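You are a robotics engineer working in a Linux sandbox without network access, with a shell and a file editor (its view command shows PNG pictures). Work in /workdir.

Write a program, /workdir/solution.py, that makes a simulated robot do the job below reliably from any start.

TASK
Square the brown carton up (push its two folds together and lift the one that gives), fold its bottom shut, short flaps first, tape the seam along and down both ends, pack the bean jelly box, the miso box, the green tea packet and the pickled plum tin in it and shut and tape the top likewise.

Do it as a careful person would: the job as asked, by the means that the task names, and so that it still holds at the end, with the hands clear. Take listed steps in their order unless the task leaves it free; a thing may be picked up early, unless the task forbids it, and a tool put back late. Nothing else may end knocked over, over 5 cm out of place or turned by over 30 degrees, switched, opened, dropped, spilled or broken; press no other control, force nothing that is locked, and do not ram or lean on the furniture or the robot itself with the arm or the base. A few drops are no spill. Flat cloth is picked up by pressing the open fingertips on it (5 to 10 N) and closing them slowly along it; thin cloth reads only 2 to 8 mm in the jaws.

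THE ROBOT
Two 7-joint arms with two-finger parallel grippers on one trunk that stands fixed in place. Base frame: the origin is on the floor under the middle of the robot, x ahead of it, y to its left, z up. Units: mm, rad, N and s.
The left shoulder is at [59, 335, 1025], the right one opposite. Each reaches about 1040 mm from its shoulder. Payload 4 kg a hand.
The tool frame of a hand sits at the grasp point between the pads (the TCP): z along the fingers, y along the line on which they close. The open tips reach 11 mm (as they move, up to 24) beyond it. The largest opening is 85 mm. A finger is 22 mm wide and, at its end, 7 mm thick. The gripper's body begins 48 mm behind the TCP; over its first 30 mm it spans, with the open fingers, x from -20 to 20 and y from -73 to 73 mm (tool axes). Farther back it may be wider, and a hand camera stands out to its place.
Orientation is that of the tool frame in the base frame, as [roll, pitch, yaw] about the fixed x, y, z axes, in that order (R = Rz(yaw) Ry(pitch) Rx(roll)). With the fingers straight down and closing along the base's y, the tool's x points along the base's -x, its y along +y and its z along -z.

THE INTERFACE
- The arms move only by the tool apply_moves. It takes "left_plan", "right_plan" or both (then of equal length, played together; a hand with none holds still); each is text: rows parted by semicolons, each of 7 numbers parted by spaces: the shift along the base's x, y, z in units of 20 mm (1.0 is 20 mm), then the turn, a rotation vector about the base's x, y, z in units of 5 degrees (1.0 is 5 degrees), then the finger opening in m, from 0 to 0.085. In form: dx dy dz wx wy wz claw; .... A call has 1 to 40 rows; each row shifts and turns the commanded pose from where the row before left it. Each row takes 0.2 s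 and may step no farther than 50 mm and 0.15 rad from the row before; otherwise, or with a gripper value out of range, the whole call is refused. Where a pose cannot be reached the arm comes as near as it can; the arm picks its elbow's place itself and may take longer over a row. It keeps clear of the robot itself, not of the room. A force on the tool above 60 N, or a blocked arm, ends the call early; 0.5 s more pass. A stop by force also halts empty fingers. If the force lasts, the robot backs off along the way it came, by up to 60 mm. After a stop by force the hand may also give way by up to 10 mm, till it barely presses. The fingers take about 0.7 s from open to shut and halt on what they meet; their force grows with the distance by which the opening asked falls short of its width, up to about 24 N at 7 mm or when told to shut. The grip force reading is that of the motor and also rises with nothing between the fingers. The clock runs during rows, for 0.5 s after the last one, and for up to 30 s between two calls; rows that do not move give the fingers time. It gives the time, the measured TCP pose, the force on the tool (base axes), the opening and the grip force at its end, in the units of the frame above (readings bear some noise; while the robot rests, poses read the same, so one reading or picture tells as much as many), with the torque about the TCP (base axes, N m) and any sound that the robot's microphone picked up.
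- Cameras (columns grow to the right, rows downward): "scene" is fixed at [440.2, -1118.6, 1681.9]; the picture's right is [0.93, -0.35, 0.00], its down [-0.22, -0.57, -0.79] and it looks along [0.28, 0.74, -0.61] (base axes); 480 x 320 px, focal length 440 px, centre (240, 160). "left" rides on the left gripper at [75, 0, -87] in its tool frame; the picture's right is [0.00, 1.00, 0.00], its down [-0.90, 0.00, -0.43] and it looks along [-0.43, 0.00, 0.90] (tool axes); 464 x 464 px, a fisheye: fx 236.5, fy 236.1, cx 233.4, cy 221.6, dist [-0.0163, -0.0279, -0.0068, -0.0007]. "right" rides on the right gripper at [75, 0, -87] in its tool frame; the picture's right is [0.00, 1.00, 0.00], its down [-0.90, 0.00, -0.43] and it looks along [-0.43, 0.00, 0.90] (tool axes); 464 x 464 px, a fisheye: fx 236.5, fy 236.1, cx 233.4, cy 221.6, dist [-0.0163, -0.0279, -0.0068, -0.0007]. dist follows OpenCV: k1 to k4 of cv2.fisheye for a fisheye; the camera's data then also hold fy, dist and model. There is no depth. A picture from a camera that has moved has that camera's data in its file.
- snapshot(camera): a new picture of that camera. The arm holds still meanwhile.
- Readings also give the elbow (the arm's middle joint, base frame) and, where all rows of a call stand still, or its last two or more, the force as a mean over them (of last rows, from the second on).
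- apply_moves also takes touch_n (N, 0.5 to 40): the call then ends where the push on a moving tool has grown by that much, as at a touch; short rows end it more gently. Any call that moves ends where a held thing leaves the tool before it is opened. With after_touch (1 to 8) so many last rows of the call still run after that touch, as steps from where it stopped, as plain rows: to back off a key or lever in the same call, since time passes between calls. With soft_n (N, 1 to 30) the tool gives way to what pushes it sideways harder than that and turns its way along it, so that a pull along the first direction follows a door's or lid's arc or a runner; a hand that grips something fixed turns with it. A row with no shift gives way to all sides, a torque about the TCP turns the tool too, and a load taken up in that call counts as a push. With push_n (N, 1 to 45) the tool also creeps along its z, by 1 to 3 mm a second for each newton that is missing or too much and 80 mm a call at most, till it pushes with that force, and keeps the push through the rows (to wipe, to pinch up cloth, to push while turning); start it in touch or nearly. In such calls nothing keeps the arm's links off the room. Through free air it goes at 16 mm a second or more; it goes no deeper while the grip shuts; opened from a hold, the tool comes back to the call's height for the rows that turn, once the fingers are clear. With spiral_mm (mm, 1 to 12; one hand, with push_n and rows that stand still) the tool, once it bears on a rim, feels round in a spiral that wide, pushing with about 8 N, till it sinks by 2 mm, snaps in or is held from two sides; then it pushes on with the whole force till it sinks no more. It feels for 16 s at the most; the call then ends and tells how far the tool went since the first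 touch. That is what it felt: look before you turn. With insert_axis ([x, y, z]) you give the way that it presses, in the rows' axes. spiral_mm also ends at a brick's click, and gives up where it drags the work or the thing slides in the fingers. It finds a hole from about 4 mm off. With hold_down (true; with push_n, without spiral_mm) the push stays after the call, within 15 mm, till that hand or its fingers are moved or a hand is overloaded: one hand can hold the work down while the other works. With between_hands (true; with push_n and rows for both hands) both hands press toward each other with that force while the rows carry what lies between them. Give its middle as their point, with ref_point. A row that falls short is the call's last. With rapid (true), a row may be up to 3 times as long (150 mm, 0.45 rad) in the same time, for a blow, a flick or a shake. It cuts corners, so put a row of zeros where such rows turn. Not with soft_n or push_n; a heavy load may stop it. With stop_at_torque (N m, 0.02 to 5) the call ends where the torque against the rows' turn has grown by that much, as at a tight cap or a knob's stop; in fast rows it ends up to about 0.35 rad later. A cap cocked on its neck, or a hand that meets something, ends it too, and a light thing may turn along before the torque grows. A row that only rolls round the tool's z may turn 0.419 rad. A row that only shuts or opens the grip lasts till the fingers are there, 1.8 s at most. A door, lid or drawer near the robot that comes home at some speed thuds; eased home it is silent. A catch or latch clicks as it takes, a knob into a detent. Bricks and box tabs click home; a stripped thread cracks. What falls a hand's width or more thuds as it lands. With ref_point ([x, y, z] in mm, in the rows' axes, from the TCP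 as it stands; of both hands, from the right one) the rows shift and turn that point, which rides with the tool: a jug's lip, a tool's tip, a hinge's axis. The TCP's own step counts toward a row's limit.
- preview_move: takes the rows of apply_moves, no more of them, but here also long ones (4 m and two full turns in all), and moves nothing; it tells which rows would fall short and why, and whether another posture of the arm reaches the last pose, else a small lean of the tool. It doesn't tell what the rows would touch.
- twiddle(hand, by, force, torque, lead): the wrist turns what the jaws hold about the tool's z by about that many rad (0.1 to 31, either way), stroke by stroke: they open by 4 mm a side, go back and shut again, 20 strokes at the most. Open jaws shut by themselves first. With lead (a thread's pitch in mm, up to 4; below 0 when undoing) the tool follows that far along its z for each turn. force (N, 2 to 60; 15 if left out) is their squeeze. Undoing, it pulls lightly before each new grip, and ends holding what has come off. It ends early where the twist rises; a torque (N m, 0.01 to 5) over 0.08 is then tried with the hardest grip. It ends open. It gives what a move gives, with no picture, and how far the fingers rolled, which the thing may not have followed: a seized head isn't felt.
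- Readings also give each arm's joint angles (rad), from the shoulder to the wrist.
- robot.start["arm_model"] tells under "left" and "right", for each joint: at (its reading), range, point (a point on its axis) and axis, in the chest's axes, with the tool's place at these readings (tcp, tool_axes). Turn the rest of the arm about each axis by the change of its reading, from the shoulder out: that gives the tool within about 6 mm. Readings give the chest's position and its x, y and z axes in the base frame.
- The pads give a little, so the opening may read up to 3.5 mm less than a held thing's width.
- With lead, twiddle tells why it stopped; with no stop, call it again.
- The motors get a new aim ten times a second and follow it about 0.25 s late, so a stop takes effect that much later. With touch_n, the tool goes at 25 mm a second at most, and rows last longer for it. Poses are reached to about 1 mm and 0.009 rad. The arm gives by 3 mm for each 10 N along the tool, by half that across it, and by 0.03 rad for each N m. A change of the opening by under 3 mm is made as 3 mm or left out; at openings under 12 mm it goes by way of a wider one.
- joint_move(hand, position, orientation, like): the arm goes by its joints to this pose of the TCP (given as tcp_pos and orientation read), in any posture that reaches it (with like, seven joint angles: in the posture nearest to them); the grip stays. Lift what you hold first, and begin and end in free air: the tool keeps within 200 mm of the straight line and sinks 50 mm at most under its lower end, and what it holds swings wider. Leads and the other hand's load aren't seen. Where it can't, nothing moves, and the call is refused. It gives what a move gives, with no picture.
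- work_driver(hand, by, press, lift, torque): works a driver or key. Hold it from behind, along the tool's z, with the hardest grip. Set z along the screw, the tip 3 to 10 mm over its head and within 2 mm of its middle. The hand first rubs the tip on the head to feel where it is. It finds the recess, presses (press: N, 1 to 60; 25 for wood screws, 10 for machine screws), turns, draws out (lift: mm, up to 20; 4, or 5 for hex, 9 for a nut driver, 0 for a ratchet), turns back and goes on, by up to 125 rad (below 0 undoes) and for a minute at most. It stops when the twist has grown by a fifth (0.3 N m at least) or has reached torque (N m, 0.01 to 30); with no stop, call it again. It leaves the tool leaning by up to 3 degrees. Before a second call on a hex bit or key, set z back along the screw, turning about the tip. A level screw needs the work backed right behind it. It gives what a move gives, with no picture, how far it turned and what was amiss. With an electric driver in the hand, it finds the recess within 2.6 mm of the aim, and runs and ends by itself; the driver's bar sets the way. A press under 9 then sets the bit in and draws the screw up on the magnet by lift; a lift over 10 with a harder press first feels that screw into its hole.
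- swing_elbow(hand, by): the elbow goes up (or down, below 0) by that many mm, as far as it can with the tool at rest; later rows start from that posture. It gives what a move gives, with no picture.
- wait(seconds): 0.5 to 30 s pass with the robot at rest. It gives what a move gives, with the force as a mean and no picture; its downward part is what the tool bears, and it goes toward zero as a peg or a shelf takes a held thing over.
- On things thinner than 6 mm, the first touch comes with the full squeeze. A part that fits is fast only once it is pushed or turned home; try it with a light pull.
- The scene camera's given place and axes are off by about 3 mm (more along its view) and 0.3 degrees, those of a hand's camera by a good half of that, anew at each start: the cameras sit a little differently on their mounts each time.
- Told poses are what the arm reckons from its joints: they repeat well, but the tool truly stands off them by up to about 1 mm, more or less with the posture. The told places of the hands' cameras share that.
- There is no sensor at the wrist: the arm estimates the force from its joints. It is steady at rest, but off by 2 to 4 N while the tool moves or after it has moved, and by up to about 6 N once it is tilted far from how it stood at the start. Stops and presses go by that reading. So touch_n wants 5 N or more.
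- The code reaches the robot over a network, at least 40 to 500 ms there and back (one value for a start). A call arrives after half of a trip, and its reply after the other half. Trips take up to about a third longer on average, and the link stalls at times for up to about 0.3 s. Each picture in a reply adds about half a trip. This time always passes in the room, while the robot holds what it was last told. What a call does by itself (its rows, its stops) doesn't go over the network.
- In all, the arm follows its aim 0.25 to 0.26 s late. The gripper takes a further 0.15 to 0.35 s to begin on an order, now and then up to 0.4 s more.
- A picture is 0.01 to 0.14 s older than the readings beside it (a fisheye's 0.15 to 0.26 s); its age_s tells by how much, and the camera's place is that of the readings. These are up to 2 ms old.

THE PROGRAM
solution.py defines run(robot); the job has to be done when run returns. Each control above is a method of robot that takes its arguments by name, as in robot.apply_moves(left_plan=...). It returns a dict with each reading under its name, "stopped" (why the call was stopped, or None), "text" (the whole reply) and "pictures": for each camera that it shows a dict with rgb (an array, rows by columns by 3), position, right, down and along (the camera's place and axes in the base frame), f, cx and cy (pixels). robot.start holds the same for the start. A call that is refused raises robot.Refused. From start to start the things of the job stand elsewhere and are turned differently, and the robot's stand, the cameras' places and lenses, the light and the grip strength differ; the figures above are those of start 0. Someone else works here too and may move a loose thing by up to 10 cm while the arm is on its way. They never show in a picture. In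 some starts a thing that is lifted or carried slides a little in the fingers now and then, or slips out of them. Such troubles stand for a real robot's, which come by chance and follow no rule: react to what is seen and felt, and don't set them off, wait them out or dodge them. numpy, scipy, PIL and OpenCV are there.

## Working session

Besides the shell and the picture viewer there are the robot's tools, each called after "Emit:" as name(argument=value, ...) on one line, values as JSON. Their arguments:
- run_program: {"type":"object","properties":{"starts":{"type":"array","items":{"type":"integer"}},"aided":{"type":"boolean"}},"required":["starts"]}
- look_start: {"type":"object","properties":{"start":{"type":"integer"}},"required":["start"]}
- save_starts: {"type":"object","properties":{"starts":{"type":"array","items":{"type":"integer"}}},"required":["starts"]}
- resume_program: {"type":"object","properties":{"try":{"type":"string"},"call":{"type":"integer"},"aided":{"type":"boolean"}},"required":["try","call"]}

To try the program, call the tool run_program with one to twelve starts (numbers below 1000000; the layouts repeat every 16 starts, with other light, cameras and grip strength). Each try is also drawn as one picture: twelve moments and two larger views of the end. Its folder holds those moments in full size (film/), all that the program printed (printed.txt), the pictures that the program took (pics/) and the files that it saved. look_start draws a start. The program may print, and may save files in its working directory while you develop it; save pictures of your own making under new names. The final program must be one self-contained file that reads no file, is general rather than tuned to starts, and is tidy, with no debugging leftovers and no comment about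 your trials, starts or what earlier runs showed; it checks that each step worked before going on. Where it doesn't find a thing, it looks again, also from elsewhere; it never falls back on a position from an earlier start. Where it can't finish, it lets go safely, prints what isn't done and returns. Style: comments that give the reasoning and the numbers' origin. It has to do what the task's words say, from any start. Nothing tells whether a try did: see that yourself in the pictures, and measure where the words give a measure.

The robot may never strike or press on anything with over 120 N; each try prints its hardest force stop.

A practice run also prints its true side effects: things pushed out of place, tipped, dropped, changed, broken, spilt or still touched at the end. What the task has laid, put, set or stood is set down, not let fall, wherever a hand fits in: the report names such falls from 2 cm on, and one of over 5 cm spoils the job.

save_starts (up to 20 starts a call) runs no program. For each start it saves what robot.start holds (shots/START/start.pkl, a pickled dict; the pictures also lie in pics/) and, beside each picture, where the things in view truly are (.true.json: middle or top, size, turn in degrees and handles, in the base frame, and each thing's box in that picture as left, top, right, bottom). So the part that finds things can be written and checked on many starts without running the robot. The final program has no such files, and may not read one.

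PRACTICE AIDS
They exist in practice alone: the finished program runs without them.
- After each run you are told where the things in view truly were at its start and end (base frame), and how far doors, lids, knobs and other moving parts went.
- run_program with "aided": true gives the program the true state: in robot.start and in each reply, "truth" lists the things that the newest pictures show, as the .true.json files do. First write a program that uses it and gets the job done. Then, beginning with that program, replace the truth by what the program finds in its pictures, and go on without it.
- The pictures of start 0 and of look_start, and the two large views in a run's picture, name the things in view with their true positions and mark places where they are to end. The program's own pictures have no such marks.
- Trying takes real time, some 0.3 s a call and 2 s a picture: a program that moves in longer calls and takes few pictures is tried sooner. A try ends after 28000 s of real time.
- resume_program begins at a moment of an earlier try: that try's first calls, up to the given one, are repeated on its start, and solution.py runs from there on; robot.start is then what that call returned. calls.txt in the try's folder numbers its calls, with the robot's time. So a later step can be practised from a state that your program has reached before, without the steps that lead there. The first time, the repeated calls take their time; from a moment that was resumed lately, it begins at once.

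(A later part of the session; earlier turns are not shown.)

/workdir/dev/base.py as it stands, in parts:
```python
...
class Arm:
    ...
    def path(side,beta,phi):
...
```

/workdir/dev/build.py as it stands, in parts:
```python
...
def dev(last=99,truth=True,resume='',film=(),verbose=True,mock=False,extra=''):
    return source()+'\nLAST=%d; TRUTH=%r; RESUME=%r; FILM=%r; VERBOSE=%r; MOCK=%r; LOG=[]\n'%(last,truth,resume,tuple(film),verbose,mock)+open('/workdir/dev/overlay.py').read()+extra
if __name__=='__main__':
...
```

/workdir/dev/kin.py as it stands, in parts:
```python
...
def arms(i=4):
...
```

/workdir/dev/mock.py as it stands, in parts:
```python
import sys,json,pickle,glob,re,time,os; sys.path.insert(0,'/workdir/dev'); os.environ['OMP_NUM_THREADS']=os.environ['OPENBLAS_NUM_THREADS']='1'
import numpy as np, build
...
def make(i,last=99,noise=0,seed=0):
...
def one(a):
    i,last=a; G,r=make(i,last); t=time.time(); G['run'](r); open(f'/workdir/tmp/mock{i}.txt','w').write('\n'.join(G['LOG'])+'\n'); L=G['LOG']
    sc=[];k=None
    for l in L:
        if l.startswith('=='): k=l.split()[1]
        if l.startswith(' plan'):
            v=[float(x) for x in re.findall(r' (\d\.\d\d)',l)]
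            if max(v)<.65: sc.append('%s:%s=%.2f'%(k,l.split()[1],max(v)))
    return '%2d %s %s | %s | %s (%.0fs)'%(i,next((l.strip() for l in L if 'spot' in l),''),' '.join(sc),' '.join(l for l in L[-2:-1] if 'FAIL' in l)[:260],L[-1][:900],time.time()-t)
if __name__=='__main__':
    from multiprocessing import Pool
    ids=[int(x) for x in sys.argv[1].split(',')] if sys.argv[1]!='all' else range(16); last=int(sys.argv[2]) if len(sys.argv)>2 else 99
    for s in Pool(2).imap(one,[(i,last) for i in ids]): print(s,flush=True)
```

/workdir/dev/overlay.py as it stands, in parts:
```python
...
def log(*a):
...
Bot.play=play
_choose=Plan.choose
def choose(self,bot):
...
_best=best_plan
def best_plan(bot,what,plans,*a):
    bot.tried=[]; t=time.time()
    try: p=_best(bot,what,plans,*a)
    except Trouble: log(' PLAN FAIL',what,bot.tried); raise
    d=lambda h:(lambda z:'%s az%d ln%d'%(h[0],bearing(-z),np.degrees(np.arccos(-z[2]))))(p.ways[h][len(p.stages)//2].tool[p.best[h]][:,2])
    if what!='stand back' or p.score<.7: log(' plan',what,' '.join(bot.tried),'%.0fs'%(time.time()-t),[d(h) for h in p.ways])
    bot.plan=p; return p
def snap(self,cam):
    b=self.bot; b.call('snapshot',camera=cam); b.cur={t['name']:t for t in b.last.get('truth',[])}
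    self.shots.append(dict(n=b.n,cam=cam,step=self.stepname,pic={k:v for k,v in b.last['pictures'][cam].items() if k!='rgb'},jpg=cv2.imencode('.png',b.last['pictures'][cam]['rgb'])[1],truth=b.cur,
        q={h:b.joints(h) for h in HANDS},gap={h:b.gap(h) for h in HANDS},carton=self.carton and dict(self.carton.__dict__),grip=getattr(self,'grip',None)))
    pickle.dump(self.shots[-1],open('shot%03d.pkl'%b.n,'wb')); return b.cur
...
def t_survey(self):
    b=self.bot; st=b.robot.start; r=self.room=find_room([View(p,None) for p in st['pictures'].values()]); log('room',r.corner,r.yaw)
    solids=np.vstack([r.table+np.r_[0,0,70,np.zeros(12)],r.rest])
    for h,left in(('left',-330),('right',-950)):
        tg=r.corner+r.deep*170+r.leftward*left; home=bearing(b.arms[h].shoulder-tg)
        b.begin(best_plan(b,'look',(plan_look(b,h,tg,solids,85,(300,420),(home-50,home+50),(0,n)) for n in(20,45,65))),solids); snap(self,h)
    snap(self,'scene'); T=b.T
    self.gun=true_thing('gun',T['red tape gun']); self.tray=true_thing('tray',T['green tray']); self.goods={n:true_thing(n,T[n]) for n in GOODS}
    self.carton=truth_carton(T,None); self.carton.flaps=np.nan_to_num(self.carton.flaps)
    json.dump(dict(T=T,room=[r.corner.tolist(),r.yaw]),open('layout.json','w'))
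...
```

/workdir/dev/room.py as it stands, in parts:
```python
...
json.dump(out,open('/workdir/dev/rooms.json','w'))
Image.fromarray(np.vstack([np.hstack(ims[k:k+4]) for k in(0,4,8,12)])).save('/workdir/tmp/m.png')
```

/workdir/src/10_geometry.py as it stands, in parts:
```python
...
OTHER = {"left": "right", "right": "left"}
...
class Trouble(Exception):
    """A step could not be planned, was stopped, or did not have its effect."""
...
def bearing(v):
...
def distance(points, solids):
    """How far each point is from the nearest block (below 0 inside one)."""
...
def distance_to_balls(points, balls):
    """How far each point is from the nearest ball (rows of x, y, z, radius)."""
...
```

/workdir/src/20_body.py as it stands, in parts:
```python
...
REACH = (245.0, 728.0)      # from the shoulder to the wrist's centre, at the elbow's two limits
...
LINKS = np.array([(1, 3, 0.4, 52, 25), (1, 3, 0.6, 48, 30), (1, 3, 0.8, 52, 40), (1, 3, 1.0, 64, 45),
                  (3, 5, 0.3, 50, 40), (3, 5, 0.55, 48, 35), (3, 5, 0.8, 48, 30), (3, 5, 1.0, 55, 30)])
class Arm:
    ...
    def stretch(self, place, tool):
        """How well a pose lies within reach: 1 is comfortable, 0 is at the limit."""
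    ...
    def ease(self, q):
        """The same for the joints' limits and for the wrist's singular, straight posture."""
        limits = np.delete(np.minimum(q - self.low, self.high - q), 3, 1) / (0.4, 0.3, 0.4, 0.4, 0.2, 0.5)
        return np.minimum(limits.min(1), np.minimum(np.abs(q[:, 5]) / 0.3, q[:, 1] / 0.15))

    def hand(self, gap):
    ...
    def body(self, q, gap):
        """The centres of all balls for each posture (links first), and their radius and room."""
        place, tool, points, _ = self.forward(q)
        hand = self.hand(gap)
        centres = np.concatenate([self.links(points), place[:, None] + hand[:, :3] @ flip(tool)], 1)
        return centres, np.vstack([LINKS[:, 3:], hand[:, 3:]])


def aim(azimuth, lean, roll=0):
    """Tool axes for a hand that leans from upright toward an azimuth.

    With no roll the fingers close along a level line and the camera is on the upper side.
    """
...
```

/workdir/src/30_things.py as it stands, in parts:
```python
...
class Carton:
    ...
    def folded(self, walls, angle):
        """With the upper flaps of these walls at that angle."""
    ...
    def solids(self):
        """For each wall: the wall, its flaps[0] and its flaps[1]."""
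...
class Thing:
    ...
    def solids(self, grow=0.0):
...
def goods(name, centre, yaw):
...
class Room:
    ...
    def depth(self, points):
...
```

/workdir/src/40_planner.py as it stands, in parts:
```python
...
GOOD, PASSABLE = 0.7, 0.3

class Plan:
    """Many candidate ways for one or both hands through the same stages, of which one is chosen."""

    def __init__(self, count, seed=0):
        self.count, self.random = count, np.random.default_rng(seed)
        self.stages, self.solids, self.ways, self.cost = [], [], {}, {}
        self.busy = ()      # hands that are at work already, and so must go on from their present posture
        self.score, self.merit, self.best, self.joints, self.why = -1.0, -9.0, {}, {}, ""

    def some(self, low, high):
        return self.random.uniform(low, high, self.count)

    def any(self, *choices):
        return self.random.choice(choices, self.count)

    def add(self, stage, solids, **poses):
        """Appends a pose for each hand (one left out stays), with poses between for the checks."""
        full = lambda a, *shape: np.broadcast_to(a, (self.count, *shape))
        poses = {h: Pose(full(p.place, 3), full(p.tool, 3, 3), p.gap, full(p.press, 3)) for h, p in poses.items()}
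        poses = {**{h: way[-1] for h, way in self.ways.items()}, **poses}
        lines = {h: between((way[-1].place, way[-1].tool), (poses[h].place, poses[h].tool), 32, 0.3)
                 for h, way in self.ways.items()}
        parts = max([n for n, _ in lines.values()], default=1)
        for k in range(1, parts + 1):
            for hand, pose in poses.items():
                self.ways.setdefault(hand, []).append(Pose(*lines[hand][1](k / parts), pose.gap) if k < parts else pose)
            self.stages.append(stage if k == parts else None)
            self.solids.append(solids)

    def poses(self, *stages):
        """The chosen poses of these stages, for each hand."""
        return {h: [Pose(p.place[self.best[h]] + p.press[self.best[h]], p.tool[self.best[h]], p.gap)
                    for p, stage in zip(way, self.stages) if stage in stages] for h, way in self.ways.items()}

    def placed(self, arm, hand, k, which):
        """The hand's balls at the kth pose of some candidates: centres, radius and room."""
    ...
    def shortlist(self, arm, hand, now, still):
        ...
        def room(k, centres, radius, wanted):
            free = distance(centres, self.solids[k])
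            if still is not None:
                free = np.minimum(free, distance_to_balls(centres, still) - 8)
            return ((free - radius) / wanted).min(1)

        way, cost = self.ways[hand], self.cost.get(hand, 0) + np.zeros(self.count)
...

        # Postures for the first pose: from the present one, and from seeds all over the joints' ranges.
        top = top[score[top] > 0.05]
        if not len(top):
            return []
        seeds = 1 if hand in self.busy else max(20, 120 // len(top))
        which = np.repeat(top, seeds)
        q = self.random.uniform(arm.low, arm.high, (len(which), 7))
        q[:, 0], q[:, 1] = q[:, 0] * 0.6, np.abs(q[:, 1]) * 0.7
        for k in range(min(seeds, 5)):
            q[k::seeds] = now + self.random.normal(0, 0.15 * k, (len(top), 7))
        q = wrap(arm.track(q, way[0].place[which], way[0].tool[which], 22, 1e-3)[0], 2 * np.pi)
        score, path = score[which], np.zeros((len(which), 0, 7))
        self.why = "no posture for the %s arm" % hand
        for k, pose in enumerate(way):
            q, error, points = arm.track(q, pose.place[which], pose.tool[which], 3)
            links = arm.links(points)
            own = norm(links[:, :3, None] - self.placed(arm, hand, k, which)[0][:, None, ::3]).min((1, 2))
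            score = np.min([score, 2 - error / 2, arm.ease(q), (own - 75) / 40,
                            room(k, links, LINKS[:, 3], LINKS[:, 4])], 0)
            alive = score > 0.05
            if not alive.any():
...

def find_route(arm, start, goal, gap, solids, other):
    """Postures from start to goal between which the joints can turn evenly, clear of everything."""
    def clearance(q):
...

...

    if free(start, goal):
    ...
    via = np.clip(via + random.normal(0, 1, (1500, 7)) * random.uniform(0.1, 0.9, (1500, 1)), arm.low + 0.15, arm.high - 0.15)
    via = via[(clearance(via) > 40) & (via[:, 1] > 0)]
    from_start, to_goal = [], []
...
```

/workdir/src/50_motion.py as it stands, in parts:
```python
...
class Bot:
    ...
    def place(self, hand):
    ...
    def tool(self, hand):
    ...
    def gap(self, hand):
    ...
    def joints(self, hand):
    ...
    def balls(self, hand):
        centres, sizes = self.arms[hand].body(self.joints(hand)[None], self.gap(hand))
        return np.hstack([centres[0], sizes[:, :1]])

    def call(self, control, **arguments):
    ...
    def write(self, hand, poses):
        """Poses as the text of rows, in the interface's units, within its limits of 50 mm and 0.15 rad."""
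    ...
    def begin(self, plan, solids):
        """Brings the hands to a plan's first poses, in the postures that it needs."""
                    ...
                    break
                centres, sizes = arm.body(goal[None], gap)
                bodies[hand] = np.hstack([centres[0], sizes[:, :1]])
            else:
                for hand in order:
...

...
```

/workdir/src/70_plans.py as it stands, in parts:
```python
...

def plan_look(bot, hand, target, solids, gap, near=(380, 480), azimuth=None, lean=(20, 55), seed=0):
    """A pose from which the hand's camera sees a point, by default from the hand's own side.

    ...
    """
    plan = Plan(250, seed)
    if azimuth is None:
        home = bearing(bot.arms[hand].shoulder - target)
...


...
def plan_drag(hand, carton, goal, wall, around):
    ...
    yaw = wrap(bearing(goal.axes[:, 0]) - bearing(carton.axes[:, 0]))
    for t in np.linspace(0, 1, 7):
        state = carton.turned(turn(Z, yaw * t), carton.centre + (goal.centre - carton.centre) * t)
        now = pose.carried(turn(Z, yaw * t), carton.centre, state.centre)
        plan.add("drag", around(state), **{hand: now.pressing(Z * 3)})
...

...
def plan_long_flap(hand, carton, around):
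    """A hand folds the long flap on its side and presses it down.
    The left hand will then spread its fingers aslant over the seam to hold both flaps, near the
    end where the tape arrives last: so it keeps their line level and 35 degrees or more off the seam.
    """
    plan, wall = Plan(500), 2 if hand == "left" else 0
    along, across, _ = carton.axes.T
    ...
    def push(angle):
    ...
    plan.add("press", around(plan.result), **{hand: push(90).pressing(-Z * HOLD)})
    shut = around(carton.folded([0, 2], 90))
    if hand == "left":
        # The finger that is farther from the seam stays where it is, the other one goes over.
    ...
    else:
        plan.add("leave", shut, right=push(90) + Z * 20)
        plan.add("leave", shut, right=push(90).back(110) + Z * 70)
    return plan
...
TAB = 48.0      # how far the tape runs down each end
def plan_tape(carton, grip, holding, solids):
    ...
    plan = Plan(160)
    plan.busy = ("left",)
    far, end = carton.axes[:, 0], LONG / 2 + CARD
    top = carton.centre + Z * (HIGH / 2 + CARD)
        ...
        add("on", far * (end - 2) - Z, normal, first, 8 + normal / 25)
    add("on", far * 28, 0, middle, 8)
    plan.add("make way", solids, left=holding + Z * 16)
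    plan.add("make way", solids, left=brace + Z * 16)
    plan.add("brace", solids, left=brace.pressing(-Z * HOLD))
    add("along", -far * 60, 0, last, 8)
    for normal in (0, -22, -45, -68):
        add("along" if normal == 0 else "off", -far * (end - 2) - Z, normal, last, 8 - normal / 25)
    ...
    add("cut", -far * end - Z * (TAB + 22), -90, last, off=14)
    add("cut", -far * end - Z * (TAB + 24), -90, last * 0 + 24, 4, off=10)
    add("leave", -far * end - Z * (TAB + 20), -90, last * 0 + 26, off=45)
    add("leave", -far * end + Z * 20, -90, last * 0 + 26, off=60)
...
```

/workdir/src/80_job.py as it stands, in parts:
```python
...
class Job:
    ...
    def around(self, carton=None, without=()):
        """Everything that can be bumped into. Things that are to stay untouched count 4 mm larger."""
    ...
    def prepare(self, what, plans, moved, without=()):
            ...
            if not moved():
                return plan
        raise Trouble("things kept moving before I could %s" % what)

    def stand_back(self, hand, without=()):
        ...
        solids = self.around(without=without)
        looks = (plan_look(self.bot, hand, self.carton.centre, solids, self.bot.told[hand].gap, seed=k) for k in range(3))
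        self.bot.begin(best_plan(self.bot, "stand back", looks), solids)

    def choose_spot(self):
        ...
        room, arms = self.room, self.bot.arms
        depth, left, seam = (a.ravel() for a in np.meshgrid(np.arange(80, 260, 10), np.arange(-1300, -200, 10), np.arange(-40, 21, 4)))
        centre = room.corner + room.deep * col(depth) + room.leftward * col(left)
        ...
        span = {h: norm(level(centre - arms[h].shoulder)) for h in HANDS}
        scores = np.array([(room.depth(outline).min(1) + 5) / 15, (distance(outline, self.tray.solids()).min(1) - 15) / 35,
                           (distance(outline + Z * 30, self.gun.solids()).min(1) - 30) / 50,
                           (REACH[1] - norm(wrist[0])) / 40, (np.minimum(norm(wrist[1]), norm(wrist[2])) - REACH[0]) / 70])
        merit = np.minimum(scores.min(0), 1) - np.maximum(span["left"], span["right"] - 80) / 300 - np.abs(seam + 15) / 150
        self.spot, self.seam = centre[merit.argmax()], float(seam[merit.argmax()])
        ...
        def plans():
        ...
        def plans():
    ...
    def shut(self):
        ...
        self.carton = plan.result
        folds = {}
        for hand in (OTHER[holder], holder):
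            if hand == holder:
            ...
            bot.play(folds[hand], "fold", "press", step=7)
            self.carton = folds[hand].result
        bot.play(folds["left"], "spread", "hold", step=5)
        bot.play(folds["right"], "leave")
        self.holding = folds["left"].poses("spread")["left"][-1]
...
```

```bash
cd /workdir; for d in $(ls -d runs/* | tail -2); do echo $d; stat -c '%w %y' $d/log.txt; cat $d/log.txt | cut -c1-220; done
```

```text
runs/026_start1
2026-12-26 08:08:20.727183688 +0000 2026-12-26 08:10:57.817750249 +0000
== 0 find the things  call 0  t=0
room [490. 485. 740.] 0.0
 plan look 1.00 0s ['l az167 ln14']
 plan look 1.00 0s ['r az178 ln17']
== 1 choose where to work  call 5  t=6
   spot [650. -85. 740.] -40.0
== 2 bring the carton within reach  call 5  t=6
 plan square the carton 0.74 3s ['l az92 ln34', 'r az-112 ln41']
== 3 square the carton  call 5  t=6
 plan square the carton 0.74 3s ['l az92 ln34', 'r az-112 ln41']
    6    14           L e[0 0 0] F[-1  0  1] g0 R e[0 0 0] F[0 0 0] g36 
   18    42 down      L e[0 0 0] F[-1 -1  2] g0 R e[0 0 0] F[ 0 -1  1] g36 
   19    42 low       L e[-1  0  0] F[0 0 0] g0 R e[0 0 0] F[ 0 -1  1] g36 
   20    45 squeeze   L e[ 5 13  0] F[ 4 14  3] g0 R e[ -1 -10  -1] F[ -3 -15   0] g38 
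   21    50 crack     L e[ 5 10  0] F[ 3 11  2] g0 R e[-1 -6  0] F[ -2 -12   2] g38 
      ## ('crack',) lewa=25.3 [668.0, -105.0, 742.0] tilt 0
   23    58 raise     L e[ 1  1 -1] F[ 0  3 -1] g0 R e[0 1 8] F[-2 -3 14] g38 
      ## ('raise',) lewa=96.3 [670.0, -109.0, 743.0] tilt 1
   25    61 let go    L e[0 1 1] F[0 1 2] g0 R e[0 1 7] F[-1 -3 14] g38 
   27    70 beyond    L e[0 0 0] F[0 1 2] g0 R e[0 0 3] F[2 0 7] g36 stopped in row 14 (right hand): the held thing left the tool
      ## ('beyond',) lewa=90.7 [668.0, -114.0, 742.0] tilt 0
   29    73 leave     L e[0 0 0] F[0 1 2] g0 R e[-1  0 -1] F[ 1 -1  1] g36 
   carton off by [ 1.7 -8.4 -0.6] 1.1 deg lewa=81.2
== 4 stand the carton bottom up  call 31  t=73
 plan turn the carton 0.93 1s ['r az-85 ln57', 'l az102 ln63']
   32    76           R e[-1  0 -1] F[ 1 -1  1] g60 
   38    86 near      R e[-1  0  0] F[ 1 -2  3] g60 L e[0 0 0] F[-1  1  4] g0 
   39    88 take      R e[ 1 -5  0] F[ -1 -10   3] g61 L e[3 7 0] F[2 7 5] g0 
      ## ('take',) lewa=81.9 None tilt None
   41    95 turn      R e[-2 -3 -2] F[-4 -9  2] g61 L e[4 7 1] F[5 6 5] g0 
      ## ('turn',) lewa=84.3 [597.0, -28.0, 892.0] tilt 90
   43    98 set       R e[ 0  0 -1] F[ 3 -1  3] g60 L e[0 0 0] F[ 0 -1  4] g0 
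   44   100 leave     R e[-1 -1  0] F[ 3 -3  2] g60 L e[ 0  0 -1] F[0 0 3] g0 
== 5 put it in place  call 46  t=100
 plan move the carton 1.00 0s ['r az110 ln2']
   48   104           R e[-1 -1  0] F[ 3 -2  2] g30 
   54   115 near      R e[ 0  0 -1] F[ 0 -1  1] g30 
   55   116           R e[ 0  0 -1] F[ 0 -1  1] g4 
   56   122 drag+set  R e[0 0 0] F[-1 -1  1] g4 
      ## ('drag', 'set') lewa=76.8 [595.0, -138.0, 867.0] tilt 90
   58   123           R e[0 0 0] F[0 0 1] g30 
   59   125 leave     R e[0 0 0] F[ 0  0 -2] g30 
   carton off by [ 5.8 -6.7 -0. ] 0.3 deg lewa=76.7
== END call 61 t=125 
runs/026_start4
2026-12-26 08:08:20.835183683 +0000 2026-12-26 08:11:14.573986236 +0000
== 0 find the things  call 0  t=0
room [500.3 586.4 740. ] -1.0
 plan look 1.00 0s ['l az-172 ln14']
 plan look 1.00 0s ['r az131 ln19']
== 1 choose where to work  call 6  t=6
   spot [639.8 -16.2 740. ] -36.0
== 2 bring the carton within reach  call 6  t=6
 plan square the carton 0.76 4s ['l az73 ln32', 'r az-92 ln41']
== 3 square the carton  call 6  t=6
 plan square the carton 0.76 3s ['l az73 ln32', 'r az-92 ln41']
    7    16           L e[0 0 0] F[-1  0  1] g0 R e[0 0 0] F[-1  0 -1] g36 
   16    35 down      L e[ 0  1 -1] F[-1  0  1] g0 R e[0 0 0] F[-2  1  0] g36 
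   17    36 low       L e[0 0 0] F[0 1 2] g0 R e[0 0 0] F[-2 -1  0] g36 
   18    39 squeeze   L e[ 4 13  0] F[-1 16  2] g0 R e[  0 -12  -1] F[ -3 -15   0] g39 
   19    44 crack     L e[3 9 0] F[ 0 12  1] g0 R e[ 0 -8  1] F[ -2 -12   3] g38 
      ## ('crack',) lewa=25.7 [659.0, -31.0, 742.0] tilt 0
   21    52 raise     L e[-2 -1  0] F[-1  1 -3] g0 R e[-1  2  8] F[-4 -1 11] g38 
      ## ('raise',) lewa=99.6 [653.0, -30.0, 747.0] tilt 3
   23    55 let go    L e[-2 -1  1] F[ 0  1 -2] g0 R e[0 2 7] F[-2  0 10] g37 
   25    65 beyond    L e[0 0 0] F[ 0  0 -1] g0 R e[ 0 -1  3] F[-4 -1  7] g36 stopped in row 11 (right hand): the held thing left the tool
      ## ('beyond',) lewa=91.6 [655.0, -37.0, 742.0] tilt 0
   27    67 leave     L e[0 0 0] F[ 0  0 -1] g0 R e[ 0 -1  0] F[-3 -1  0] g35 
   carton off by [ -2.2 -11.3  -0.7] 0.1 deg lewa=81
== 4 stand the carton bottom up  call 29  t=67
 plan turn the carton 1.00 1s ['r az-79 ln54', 'l az99 ln49']
   30    70           R e[ 0 -1  0] F[-3 -1  0] g60 
   jm left off by 1.62 
   jm left off by 3.14 
   38    90 near      R e[ 0  1 -1] F[-3 -1  0] g60 L e[0 0 0] F[-1  0  1] g0 
      joints of left off plan by 3.21 [0.23, 0.95, 0.41, 1.6, -1.54, 1.1, -0.98] [0.57, 1.21, -2.12, -1.61, -1.92, -1.55, 2.09]
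   39    91 take      R e[ 2 -6  0] F[-2 -8  1] g61 L e[2 7 0] F[-3  8  2] g0 
      joints of left off plan by 3.22 [0.28, 0.95, 0.41, 1.61, -1.58, 1.07, -1.0] [0.61, 1.21, -2.12, -1.61, -1.93, -1.53, 2.07]
      ## ('take',) lewa=81.5 [657.0, -36.0, 742.0] tilt 0
   41    98 turn      R e[-1 -4 -1] F[ -7 -10   0] g61 L e[3 7 0] F[3 8 1] g0 
      joints of left off plan by 3.20 [0.17, 1.03, 0.44, 1.06, -1.25, 1.45, -1.27] [0.39, 1.21, -2.11, -1.06, -1.73, -1.75, 1.9]
      ## ('turn',) lewa=82.6 [578.0, 32.0, 893.0] tilt 89
   43   101 set       R e[ 0 -1  0] F[-3 -1  1] g60 L e[1 0 1] F[-1  0  0] g0 
      joints of left off plan by 3.19 [0.13, 1.09, 0.42, 1.02, -1.25, 1.45, -1.24] [0.36, 1.26, -2.13, -1.04, -1.75, -1.73, 1.93]
   44   103 leave     R e[-1 -2  0] F[-4 -2  1] g60 L e[0 1 0] F[-1  0 -1] g0 
      joints of left off plan by 3.49 [0.02, 1.08, 0.45, 0.73, -1.23, 1.66, -1.45] [0.19, 1.2, -2.12, -0.75, -1.73, -1.83, 1.72]
== 5 put it in place  call 46  t=103
 plan move the carton room:right 1.00 0s ['r az-159 ln42']
   49   109           R e[-1 -1  0] F[-4 -2  1] g30 
   58   130 near      R e[ 0 -1  0] F[ 1 -1  1] g30 
   59   131           R e[0 0 1] F[ 1 -2  1] g4 
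   60   137 drag+set  R e[1 0 1] F[-3  0  2] g4 
      ## ('drag', 'set') lewa=85.5 [590.0, -72.0, 866.0] tilt 90
   62   138           R e[0 0 0] F[-3 -1  1] g30 
   63   140 leave     R e[0 0 1] F[-2 -1  1] g30 
   carton off by [ 1.2  1.9 -0. ] 1.2 deg lewa=85.4
== END call 65 t=140 
```

```bash
cd /workdir && python3 - <<'E'
import re
p='src/40_planner.py'; s=open(p).read()
a=s.index('class Plan:'); b=s.index('    def add(self')
s=s[:a]+'''class Plan:
    """Many candidate ways for one or both hands through the same stages, of which one is chosen.

    fill(plan, *arguments) draws the free choices and adds the stages. Given a parent, the
    choices are drawn near to those of its chosen candidates.
    """

    def __init__(self, fill, arguments, count, parent=None, spread=0.0):
        self.count, self.parent, self.spread = count, parent, spread
        self.random, self.draws = np.random.default_rng(int(spread * 100)), []
        self.stages, self.solids, self.ways, self.cost = [], [], {}, {}
        self.busy = ()      # hands that are at work already, and so must go on from their present posture
        self.score, self.merit, self.best, self.joints, self.why = -1.0, -9.0, {}, {}, ""
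        fill(self, *arguments)

    def some(self, low, high):
        draw = self.random.uniform(0, 1, self.count)
        if self.parent:
            near = np.resize(self.parent.draws[len(self.draws)][list(self.parent.best.values())], self.count)
            draw = np.clip(near + self.random.normal(0, self.spread, self.count) * (np.arange(self.count) > 1), 0, 0.999)
        self.draws.append(draw)
        return low + (high - low) * draw

    def any(self, *choices):
        return np.array(choices)[self.some(0, len(choices)).astype(int)]

'''+s[b:]
a=s.index('def best_plan('); b=s.index('def find_route(')
s=s[:a]+'''def best_plan(bot, what, options, enough=GOOD):
    """The plan of the first of these options, each (fill, arguments...), that is good; or else the best."""
    best = None
    for fill, *arguments in options:
        plan = Plan(fill, arguments, 700).choose(bot)
        for spread in (0.2, 0.12, 0.06):
            if plan.best and -0.6 < plan.score < 0.9:
                plan = max(plan, Plan(fill, arguments, 150, plan, spread).choose(bot), key=lambda p: p.merit)
        if best is None or plan.score > best.score:
            best = plan
        if plan.score >= enough:
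            break
    if best is None or best.score < PASSABLE:
        raise Trouble("no way to %s (%s)" % (what, best.why if best else "no place for it"))
    return best


'''+s[b:]
s=s.replace("q[:, 0], q[:, 1] = q[:, 0] * 0.6, np.abs(q[:, 1]) * 0.7","q[:, 0], q[:, 1], q[:, 3] = q[:, 0] * 0.6, np.abs(q[:, 1]) * 0.7, np.abs(q[:, 3])")
s=s.replace('''        for k in range(min(seeds, 5)):
            q[k::seeds] = now + self.random.normal(0, 0.15 * k, (len(top), 7))
''','''        for k in range(min(seeds, 5)):
            q[k::seeds] = now + self.random.normal(0, 0.15 * k, (len(top), 7))
        if self.parent and seeds > 1:
            q[5::seeds] = self.parent.joints[hand][0]
''')
s=s.replace("(via[:, 1] > 0)]","(via[:, 1] > 0) & (via[:, 3] > 0.3)]")
open(p,'w').write(s)
p='src/20_body.py'; s=open(p).read()
s=s.replace('''        """The same for the joints' limits and for the wrist's singular, straight posture."""''','''        """The same for the joints' limits and the straight postures, which the robot doesn't like to pass."""''')
s=s.replace("return np.minimum(limits.min(1), np.minimum(np.abs(q[:, 5]) / 0.3, q[:, 1] / 0.15))","return np.min([limits.min(1), np.abs(q[:, 5]) / 0.3, q[:, 1] / 0.15, q[:, 3] / 0.15], 0)")
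open(p,'w').write(s)
p='src/70_plans.py'; s=open(p).read()
s=s.replace("def plan_look(bot, hand, target, solids, gap, near=(380, 480), azimuth=None, lean=(20, 55), seed=0):","def plan_look(plan, bot, hand, target, solids, gap, near=(380, 480), azimuth=None, lean=(20, 55)):")
s=s.replace("    plan = Plan(250, seed)\n","")
for n in 'slide squaring quarter_turn drag short_flaps long_flap gun tape pack'.split(): s=s.replace("def plan_%s("%n,"def plan_%s(plan, "%n)
s=re.sub(r"    plan = Plan\(\d+\)\n","",s)
s=re.sub(r"    plan, (.*) = Plan\(\d+\), (.*)\n",r"    \1 = \2\n",s)
s=s.replace("    return plan\n","")
s=s.replace('''    plan.busy = ("left",)
''','''    plan.busy, plan.result = ("left",), grip
''')
open(p,'w').write(s)
p='src/80_job.py'; s=open(p).read()
s=s.replace('''        looks = (plan_look(self.bot, hand, self.carton.centre, solids, self.bot.told[hand].gap, seed=k) for k in range(3))
        self.bot.begin(best_plan(self.bot, "stand back", looks), solids)''','''        look = (plan_look, self.bot, hand, self.carton.centre, solids, self.bot.told[hand].gap)
        self.bot.begin(best_plan(self.bot, "stand back", [look]), solids)''')
s=re.sub(r"\bplan_(slide|squaring|quarter_turn|drag|short_flaps|long_flap|gun|tape|pack)\(",r"(plan_\1, ",s)
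s=s.replace('''                plan = (plan_tape, self.carton, grip, self.holding, self.around(without=["gun"]))
                plan.result = grip
                yield plan
''','''                yield plan_tape, self.carton, grip, self.holding, self.around(without=["gun"])
''')
s=s.replace("np.arange(-40, 21, 4)","np.arange(-60, 21, 3)").replace("- REACH[0]) / 70])","- REACH[0]) / 42])").replace("(room.depth(outline).min(1) + 5) / 15","(room.depth(outline).min(1) + 20) / 15").replace("np.abs(seam + 15) / 150","np.abs(seam + 30) / 300")
open(p,'w').write(s)
p='dev/overlay.py'; s=open(p).read()
s=s.replace("(plan_look(b,h,tg,solids,85,(300,420),(home-50,home+50),(0,n)) for n in(20,45,65))","((plan_look,b,h,tg,solids,85,(300,420),(home-50,home+50),(0,n)) for n in(20,45,65))")
a=s.index('_choose=Plan.choose'); b=s.index('def snap(')
s=s[:a]+'''def explain(p,bot):
    out=[]; name=lambda k:next(s for s in p.stages[k:] if s)+str(k)
    if not p.best:
        for h,way in p.ways.items():
            arm=bot.arms[h]; sc=np.minimum(1,np.min([arm.stretch(q.place+q.press,q.tool) for q in way],0)); t=[h,'reach',int((sc>.05).sum())]
            for k in range(len(way)):
                al=np.flatnonzero(sc>.05)
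                if not len(al): break
                c,r,w=p.placed(arm,h,k,al); v=(distance(c,p.solids[k])-r)/w; sc[al]=np.minimum(sc[al],v.min(1)); n=int((sc>.05).sum())
                if n<.6*len(al):
                    i=v.min(1).argmax(); j=v[i].argmin(); t+=[name(k),n,'b%s s%d'%(arm.hand(way[k].gap)[j,:3].astype(int),np.argmin([distance(c[i,j][None],x[None])[0] for x in p.solids[k]]))]
            out.append(' '.join(map(str,t)))
        return ' ; '.join(out)
    B={}
    for h,way in p.ways.items():
        arm=bot.arms[h]; i=p.best[h]; B[h]=[]
        for k,q in enumerate(way):
            c,sz=arm.body(p.joints[h][k][None],q.gap); c=c[0]; B[h].append((c,sz)); v=(distance(c,p.solids[k])-sz[:,0])/sz[:,1]; j=v.argmin()
            bn=lambda j:'link%d'%j if j<len(LINKS) else str(arm.hand(q.gap)[j-len(LINKS),:3].astype(int))
            out+=[(v[j],'%s %s %s s%d'%(h[0],name(k),bn(j),np.argmin([distance(c[j][None],x[None])[0] for x in p.solids[k]]))),(arm.stretch(q.place[i]+q.press[i],q.tool[i]),h[0]+' reach '+name(k)),(arm.ease(p.joints[h][k][None])[0],h[0]+' ease '+name(k)+str(np.round(p.joints[h][k],1)))]
            if len(p.ways)==1:
                v=(distance_to_balls(c,bot.balls(OTHER[h]))-8-sz[:,0])/sz[:,1]; out.append((v.min(),'%s still %s %s'%(h[0],name(k),bn(v.argmin()))))
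    if len(B)==2:
        for k,((c,s_),(d,t)) in enumerate(zip(B['left'],B['right'])):
            v=(cdist(c,d)-s_[:,:1]-t[:,0]-8)/np.maximum(s_[:,1:],t[:,1]); i,j=np.unravel_index(v.argmin(),v.shape); out.append((v.min(),'apart %s %s-%s'%(name(k),'link%d'%i if i<8 else bot.arms['left'].hand(p.ways['left'][k].gap)[i-8,:3].astype(int),'link%d'%j if j<8 else bot.arms['right'].hand(p.ways['right'][k].gap)[j-8,:3].astype(int))))
    seen=set(); r=[]
    for v,t in sorted(out):
        key=t[:5] if t.split()[1] in('reach','ease','still') or t.startswith('apart') else t[0]
        if key not in seen and len(r)<3 and v<1: seen.add(key); r.append('%.2f %s'%(v,t))
    return ' ; '.join(r)
_choose=Plan.choose
def choose(self,bot):
    _choose(self,bot); t='%.2f'%self.score if self.best else self.why.replace('no room for the ','room:').replace('out of the ','reach:').replace('no posture for the ','post:').split(' ')[0]
    if self.parent: bot.tried[-1]+='>'+t; bot.plans[-1]=max(self,bot.plans[-1],key=lambda p:p.merit)
    else: bot.tried.append(t); bot.plans.append(self)
    return self
Plan.choose=choose
_best=best_plan
def best_plan(bot,what,plans,*a):
    bot.tried=[]; bot.plans=[]; t=time.time()
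    try: p=_best(bot,what,plans,*a)
    except Trouble:
        log(' PLAN FAIL',what,bot.tried)
        for q in bot.plans[:6]: log('      why:',explain(q,bot))
        raise
    d=lambda h:(lambda z:'%s az%d ln%d'%(h[0],bearing(-z),np.degrees(np.arccos(-z[2]))))(p.ways[h][len(p.stages)//2].tool[p.best[h]][:,2])
    if what!='stand back' or p.score<.7: log(' plan',what,'=%.2f'%p.score,' '.join(bot.tried),'%.0fs'%(time.time()-t),[d(h) for h in p.ways])
    if p.score<.7: log('      why:',explain(p,bot))
    bot.plan=p; return p
'''+s[b:]
open(p,'w').write(s)
p='dev/mock.py'; s=open(p).read()
a=s.index("        if l.startswith(' plan'):"); b=s.index("if __name__")
s=s[:a]+'''        if l.startswith(' plan'):
            v=float(re.search(r'=(\\d\\.\\d\\d)',l).group(1))
            if v<.65: sc.append('%s:%s=%.2f'%(k,l.split()[1],v))
    f=max([n for n,l in enumerate(L) if 'PLAN FAIL' in l],default=None)
    return '%2d %s %s | %s (%.0fs)'%(i,next((l.strip() for l in L if 'spot' in l),''),' '.join(sc),L[-1][:700],time.time()-t)+(''.join('\\n     '+l[:250] for l in L[f:-1]) if f and 'no way' in L[-1] or "get at" in L[-1] else '')
'''+s[b:]
open(p,'w').write(s)
E
time python3 dev/mock.py 4,9,1,14,10,3
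```

```text
 4 spot [618.5 -13.2 740. ] -30.0  | FAILED 6 shut the bottom Trouble('no way to fold a long flap (no room for the left hand)')  (32s)
      PLAN FAIL fold a long flap ['room:left']
           why: left reach 700
 9 spot [ 617. -156.  740.] -48.0  | FAILED 6 shut the bottom Trouble('no way to fold a long flap (no room for the left hand)')  (25s)
      PLAN FAIL fold a long flap ['room:left']
           why: left reach 509
 1 spot [621. -85. 740.] -39.0  | FAILED 6 shut the bottom Trouble('no way to fold a long flap (no room for the left hand)')  (32s)
      PLAN FAIL fold a long flap ['room:left']
           why: left reach 700
14 spot [ 622. -140.  740.] -48.0  | FAILED 6 shut the bottom Trouble('no way to fold a long flap (no room for the left hand)')  (42s)
      PLAN FAIL fold a long flap ['room:left']
           why: left reach 506
10 spot [592.8 208.  740. ] -42.0 2:square=0.45 | FAILED 2 bring the carton within reach IndexError('index 48 is out of bounds for axis 0 with size 3') Traceback (most recent call last):
  File "sol", line 1671, in run
  File "sol", line 1260, in bring_within_reach
  File "sol", line 1566, in best_plan
  File "sol", line 1538, in explain
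IndexError: index 48 is out of bounds for axis 0 with size 3
 (17s)
 3 spot [ 373.8 -565.9  740. ] -33.0  | FAILED 2 bring the carton within reach Trouble('no free way for the arms')  (18s)
real	1m31.991s
user	2m43.258s
sys	0m1.421s
```

```bash
cd /workdir && python3 - <<'E'
p='src/40_planner.py'; s=open(p).read()
s=s.replace('''        self.stages, self.solids, self.ways, self.cost = [], [], {}, {}
''','''        self.stages, self.solids, self.ways, self.cost = [], [], {}, {}
        self.other = {}     # from which pose on a resting arm will be where (as balls), if not where it is
''')
s=s.replace('''            free = distance(centres, self.solids[k])
            if still is not None:
                free = np.minimum(free, distance_to_balls(centres, still) - 8)
''','''            free = distance(centres, self.solids[k])
            balls = [still] + [balls for first, balls in self.other.items() if first <= k]
            if balls[-1] is not None:
                free = np.minimum(free, distance_to_balls(centres, balls[-1]) - 8)
''')
open(p,'w').write(s)
p='src/50_motion.py'; s=open(p).read()
s=s.replace('''        centres, sizes = self.arms[hand].body(self.joints(hand)[None], self.gap(hand))
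        return np.hstack([centres[0], sizes[:, :1]])
''','''        return self.arms[hand].balls(self.joints(hand), self.gap(hand))
''')
s=s.replace('''                centres, sizes = arm.body(goal[None], gap)
                bodies[hand] = np.hstack([centres[0], sizes[:, :1]])
''','''                bodies[hand] = arm.balls(goal, gap)
''')
open(p,'w').write(s)
p='src/20_body.py'; s=open(p).read()
s=s.replace('''        return centres, np.vstack([LINKS[:, 3:], hand[:, 3:]])
''','''        return centres, np.vstack([LINKS[:, 3:], hand[:, 3:]])

    def balls(self, q, gap):
        """One posture, as rows of x, y, z, radius."""
        centres, sizes = self.body(q[None], gap)
        return np.hstack([centres[0], sizes[:, :1]])
''')
open(p,'w').write(s)
p='src/70_plans.py'; s=open(p).read()
s=s.replace("def plan_long_flap(plan, hand, carton, around):","def plan_long_flap(plan, hand, carton, around, later):")
s=s.replace('''keeps their line level and 35 degrees or more off the seam.
''','''keeps their line level and 35 degrees or more off the seam.
    later is the other arm's balls by then, if they are known.
''')
s=s.replace('''    shut = around(carton.folded([0, 2], 90))
''','''    shut, plan.other[len(plan.stages)] = around(carton.folded([0, 2], 90)), later
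''')
s=s.replace('''        plan.add("leave", shut, right=push(90) + Z * 20)
''','''        plan.add("wait", shut, right=push(90))
        plan.add("leave", shut, right=push(90) + Z * 20)
''')
open(p,'w').write(s)
p='src/80_job.py'; s=open(p).read()
s=s.replace('''        folds = {}
''','''        folds, later = {}, None
''')
s=s.replace('''[(plan_long_flap, hand, self.carton, self.around)])''','''[(plan_long_flap, hand, self.carton, self.around, later)])''')
s=s.replace('''            self.carton = folds[hand].result
''','''            self.carton = folds[hand].result
            later = bot.arms["left"].balls(folds["left"].joints["left"][-1], 62) if hand == "left" else bot.balls("right")
''')
open(p,'w').write(s)
p='dev/overlay.py'; s=open(p).read()
s=s.replace("arm.stretch(q.place[i]+q.press[i],q.tool[i])","arm.stretch((q.place+q.press)[i],q.tool[i])")
s=s.replace('''            if len(p.ways)==1:
                v=(distance_to_balls(c,bot.balls(OTHER[h]))''','''            still=([bot.balls(OTHER[h])]+[b for f,b in p.other.items() if f<=k])[-1]
            if len(p.ways)==1 and still is not None:
                v=(distance_to_balls(c,still)''')
s+='''
_route=find_route
def find_route(arm,start,goal,gap,solids,other):
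    r=_route(arm,start,goal,gap,solids,other)
    if r is None: log('   no route',np.round(start,2).tolist(),np.round(goal,2).tolist())
    return r
'''
open(p,'w').write(s)
E
time python3 dev/mock.py 4,9,1,14,10,3; cat tmp/mock3.txt
```

```text
 4 spot [618.5 -13.2 740. ] -30.0  | FAILED 7 take the tape gun Trouble('no way to tape the seam (no room for the right hand)')  (36s)
      PLAN FAIL tape the seam ['room:right', 'room:right', 'room:right']
           why: right reach 464 along25 0 b[171  32  85] s9 ; left reach 457
           why: right reach 233 along26 113 b[171  32  85] s9 along27 66 b[171  32  85] s9 cut46 0 b[113 -27  57] s9 ; left reach 457
           why: right reach 700 along25 31 b[171  32  85] s15 along26 0 b[171  32  85] s15 ; left reach 457
 9 spot [ 617. -156.  740.] -48.0  | FAILED 7 take the tape gun Trouble('no way to tape the seam (no room for the right hand)')  (31s)
      PLAN FAIL tape the seam ['room:right', 'room:right', 'room:right']
           why: right reach 700 on11 345 b[171  32  85] s9 along25 0 b[171  32  85] s9 ; left reach 273
           why: right reach 697 along26 187 b[171  32  85] s9 along27 99 b[171  32  85] s9 cut46 0 b[113 -27  57] s9 ; left reach 273
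           why: right reach 700 along25 31 b[171  32  85] s15 along26 1 b[171  32  85] s15 along27 0 b[171  32  85] s15 ; left reach 273
 1 spot [621. -85. 740.] -39.0  | FAILED 7 take the tape gun Trouble('no way to tape the seam (no room for the right hand)')  (34s)
      PLAN FAIL tape the seam ['room:right', 'room:right', 'room:right']
           why: right reach 700 on11 345 b[171  32  85] s9 along25 0 b[171  32  85] s9 ; left reach 329
           why: right reach 466 along26 183 b[171  32  85] s9 along27 98 b[171  32  85] s9 cut46 0 b[113 -27  57] s9 ; left reach 329
           why: right reach 700 along25 31 b[171  32  85] s15 along26 0 b[171  32  85] s15 ; left reach 329
14 spot [ 622. -140.  740.] -48.0  | FAILED 7 take the tape gun Trouble('no way to tape the seam (no room for the right hand)')  (41s)
      PLAN FAIL tape the seam ['room:right', 'room:right', 'room:right']
           why: right reach 700 on11 344 b[171  32  85] s9 along25 0 b[171  32  85] s9 ; left reach 269
           why: right reach 689 along26 186 b[171  32  85] s9 along27 99 b[171  32  85] s9 cut46 0 b[113 -27  57] s9 ; left reach 269
           why: right reach 700 along25 31 b[186  32  44] s9 along26 0 b[186  32  44] s9 ; left reach 269
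10 spot [592.8 208.  740. ] -42.0 2:square=0.45 3:square=0.45 | FAILED 4 stand the carton bottom up Trouble('no way to turn the carton (no room for the right hand)')  (32s)
      PLAN FAIL turn the carton ['room:right', 'reach:right', 'reach:right', 'reach:right']
           why: left reach 11 ; right reach 11 take4 0 b[ -7  55 -63] s17
           why: right reach 0 ; left reach 412
           why: left reach 11 ; right reach 0
           why: right reach 0 ; left reach 389
 3 spot [ 373.8 -565.9  740. ] -33.0  | FAILED 2 bring the carton within reach Trouble('no free way for the arms')  (16s)
== 0 find the things  call 0  t=0
== 1 choose where to work  call 0  t=0
   spot [ 373.8 -565.9  740. ] -33.0
== 2 bring the carton within reach  call 0  t=0
 PLAN FAIL square the carton ['room:left', 'room:left', 'room:left']
      why: left reach 5 down4 1 b[  7 -55 -63] s25 low5 0 b[  7 -55 -63] s25 ; right reach 432
      why: left reach 3 down4 1 b[  7 -55 -63] s25 low5 0 b[  7 -55 -63] s25 ; right reach 406
      why: left reach 4 down4 0 b[ 70  12 -90] s25 ; right reach 453
 PLAN FAIL square the carton ['room:left', 'room:left', 'room:left']
      why: left reach 69 down4 28 b[ -7  25 -27] s27 low5 5 b[ -7  25 -27] s25 raise20 2 b[-42 -15 -93] s27 raise22 0 b[ 87  12 -91] s11 ; right reach 471
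      why: left reach 68 down4 27 b[ -7  25 -27] s27 low5 5 b[ -7  25 -27] s25 raise20 2 b[ 7  3 19] s10 raise22 0 b[ 87  12 -91] s11 ; right reach 449
      why: left reach 69 down4 28 b[ -7  25 -27] s27 low5 5 b[ -7  25 -27] s25 raise20 2 b[ -7  25 -27] s25 raise22 0 b[ 87  12 -91] s11 ; right reach 483
 PLAN FAIL square the carton ['room:left', 'room:left', 'room:left']
      why: left reach 124 down4 63 b[ -6  10 -16] s27 low5 9 b[ -7  25 -27] s25 raise22 1 b[-42 -15 -93] s11 raise23 0 b[-42 -15 -93] s11 ; right reach 480
      why: left reach 124 down4 63 b[ -6  10 -16] s27 low5 9 b[ -7  25 -27] s25 raise22 2 b[-42 -15 -93] s11 raise23 0 b[-42 -15 -93] s11 ; right reach 479
      why: left reach 122 down4 62 b[ -6  10 -16] s27 low5 9 b[ -7  25 -27] s25 raise20 3 b[ 87  12 -91] s11 raise21 1 b[ -7  25 -27] s25 raise22 0 b[ 87  12 -91] s11 ; right reach 484
 plan square the carton =0.82 0.80>0.80>0.82>0.82 10s ['l az93 ln52', 'r az-137 ln41']
 plan slide the carton =1.00 1.00 0s ['r az-50 ln0']
   no route [-0.53, 0.42, 0.23, 1.42, -0.1, 1.31, -2.37] [-1.38, 1.19, -1.32, 1.18, 1.12, 1.51, -0.77]
FAILED 2 bring the carton within reach Trouble('no free way for the arms') 
real	1m37.157s
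user	3m7.314s
sys	0m2.297s
```

```bash
cd /workdir && python3 - <<'E'
p='src/70_plans.py'; s=open(p).read()
s=s.replace('''    add("on", far * 28, 0, middle, 8)
''','''    for t in (0.25, 0.5, 0.75, 1):
        add("on", far * (end - 85 * t), 0, first + (middle - first) * t, 8)
''')
s=s.replace('''    add("along", -far * 60, 0, last, 8)
''','''    for t in np.linspace(0, 1, 7):
        add("along", far * (end - 85 - 110 * t), 0, middle + (last - middle) * t, 8)
''')
s=s.replace('''    add("cut", -far * end - Z * (TAB + 24), -90, last * 0 + 24, 4, off=10)
''','''    for t in (0.33, 0.67, 1):
        add("cut", -far * end - Z * (TAB + 22 + 2 * t), -90, last + (24 - last) * t, 6 * t, off=14 - 2 * t)
''')
open(p,'w').write(s)
E
cat > dev/plan_view.py <<'E'
import sys,json; sys.path.insert(0,'/workdir/dev')
import numpy as np, cv2, mock
ims=[]
for i in map(int,sys.argv[1].split(',')):
    G,r=mock.make(i,1); job=G['run'](r); im=np.full((520,520,3),255,np.uint8)
    px=lambda p:(int(260-p[1]/4-(0 if i not in(3,8,12) else 60)),int(400-p[0]/4))
    def draw(sol,c):
        for cs in G['corners'](sol): cv2.polylines(im,[cv2.convexHull(np.array([px(p) for p in cs]))],True,c,1)
    draw(job.room.table,(0,0,0)); draw(job.room.rest,(160,160,160)); draw(job.carton.solids(),(0,100,200)); draw(job.gun.solids(),(0,0,255)); draw(job.tray.solids(),(0,160,0))
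    for g in job.goods.values(): draw(g.solids(),(200,0,200))
    draw(G['block']((226,156,10),job.spot,job.seam),(255,0,0))
    for h in 'left','right':
        s=job.bot.arms[h].shoulder; cv2.circle(im,px(s),3,(0,0,0),-1); cv2.circle(im,px(s),175,(200,200,200),1)
    cv2.putText(im,str(i),(5,20),0,.7,(0,0,0)); ims.append(im)
while len(ims)%3: ims.append(ims[0]*0)
cv2.imwrite('/workdir/tmp/m.png',np.vstack([np.hstack(ims[k:k+3]) for k in range(0,len(ims),3)]))
E
python3 dev/plan_view.py 3,8,12,10,11,13,0,5,7
```

```text
(no output)
```

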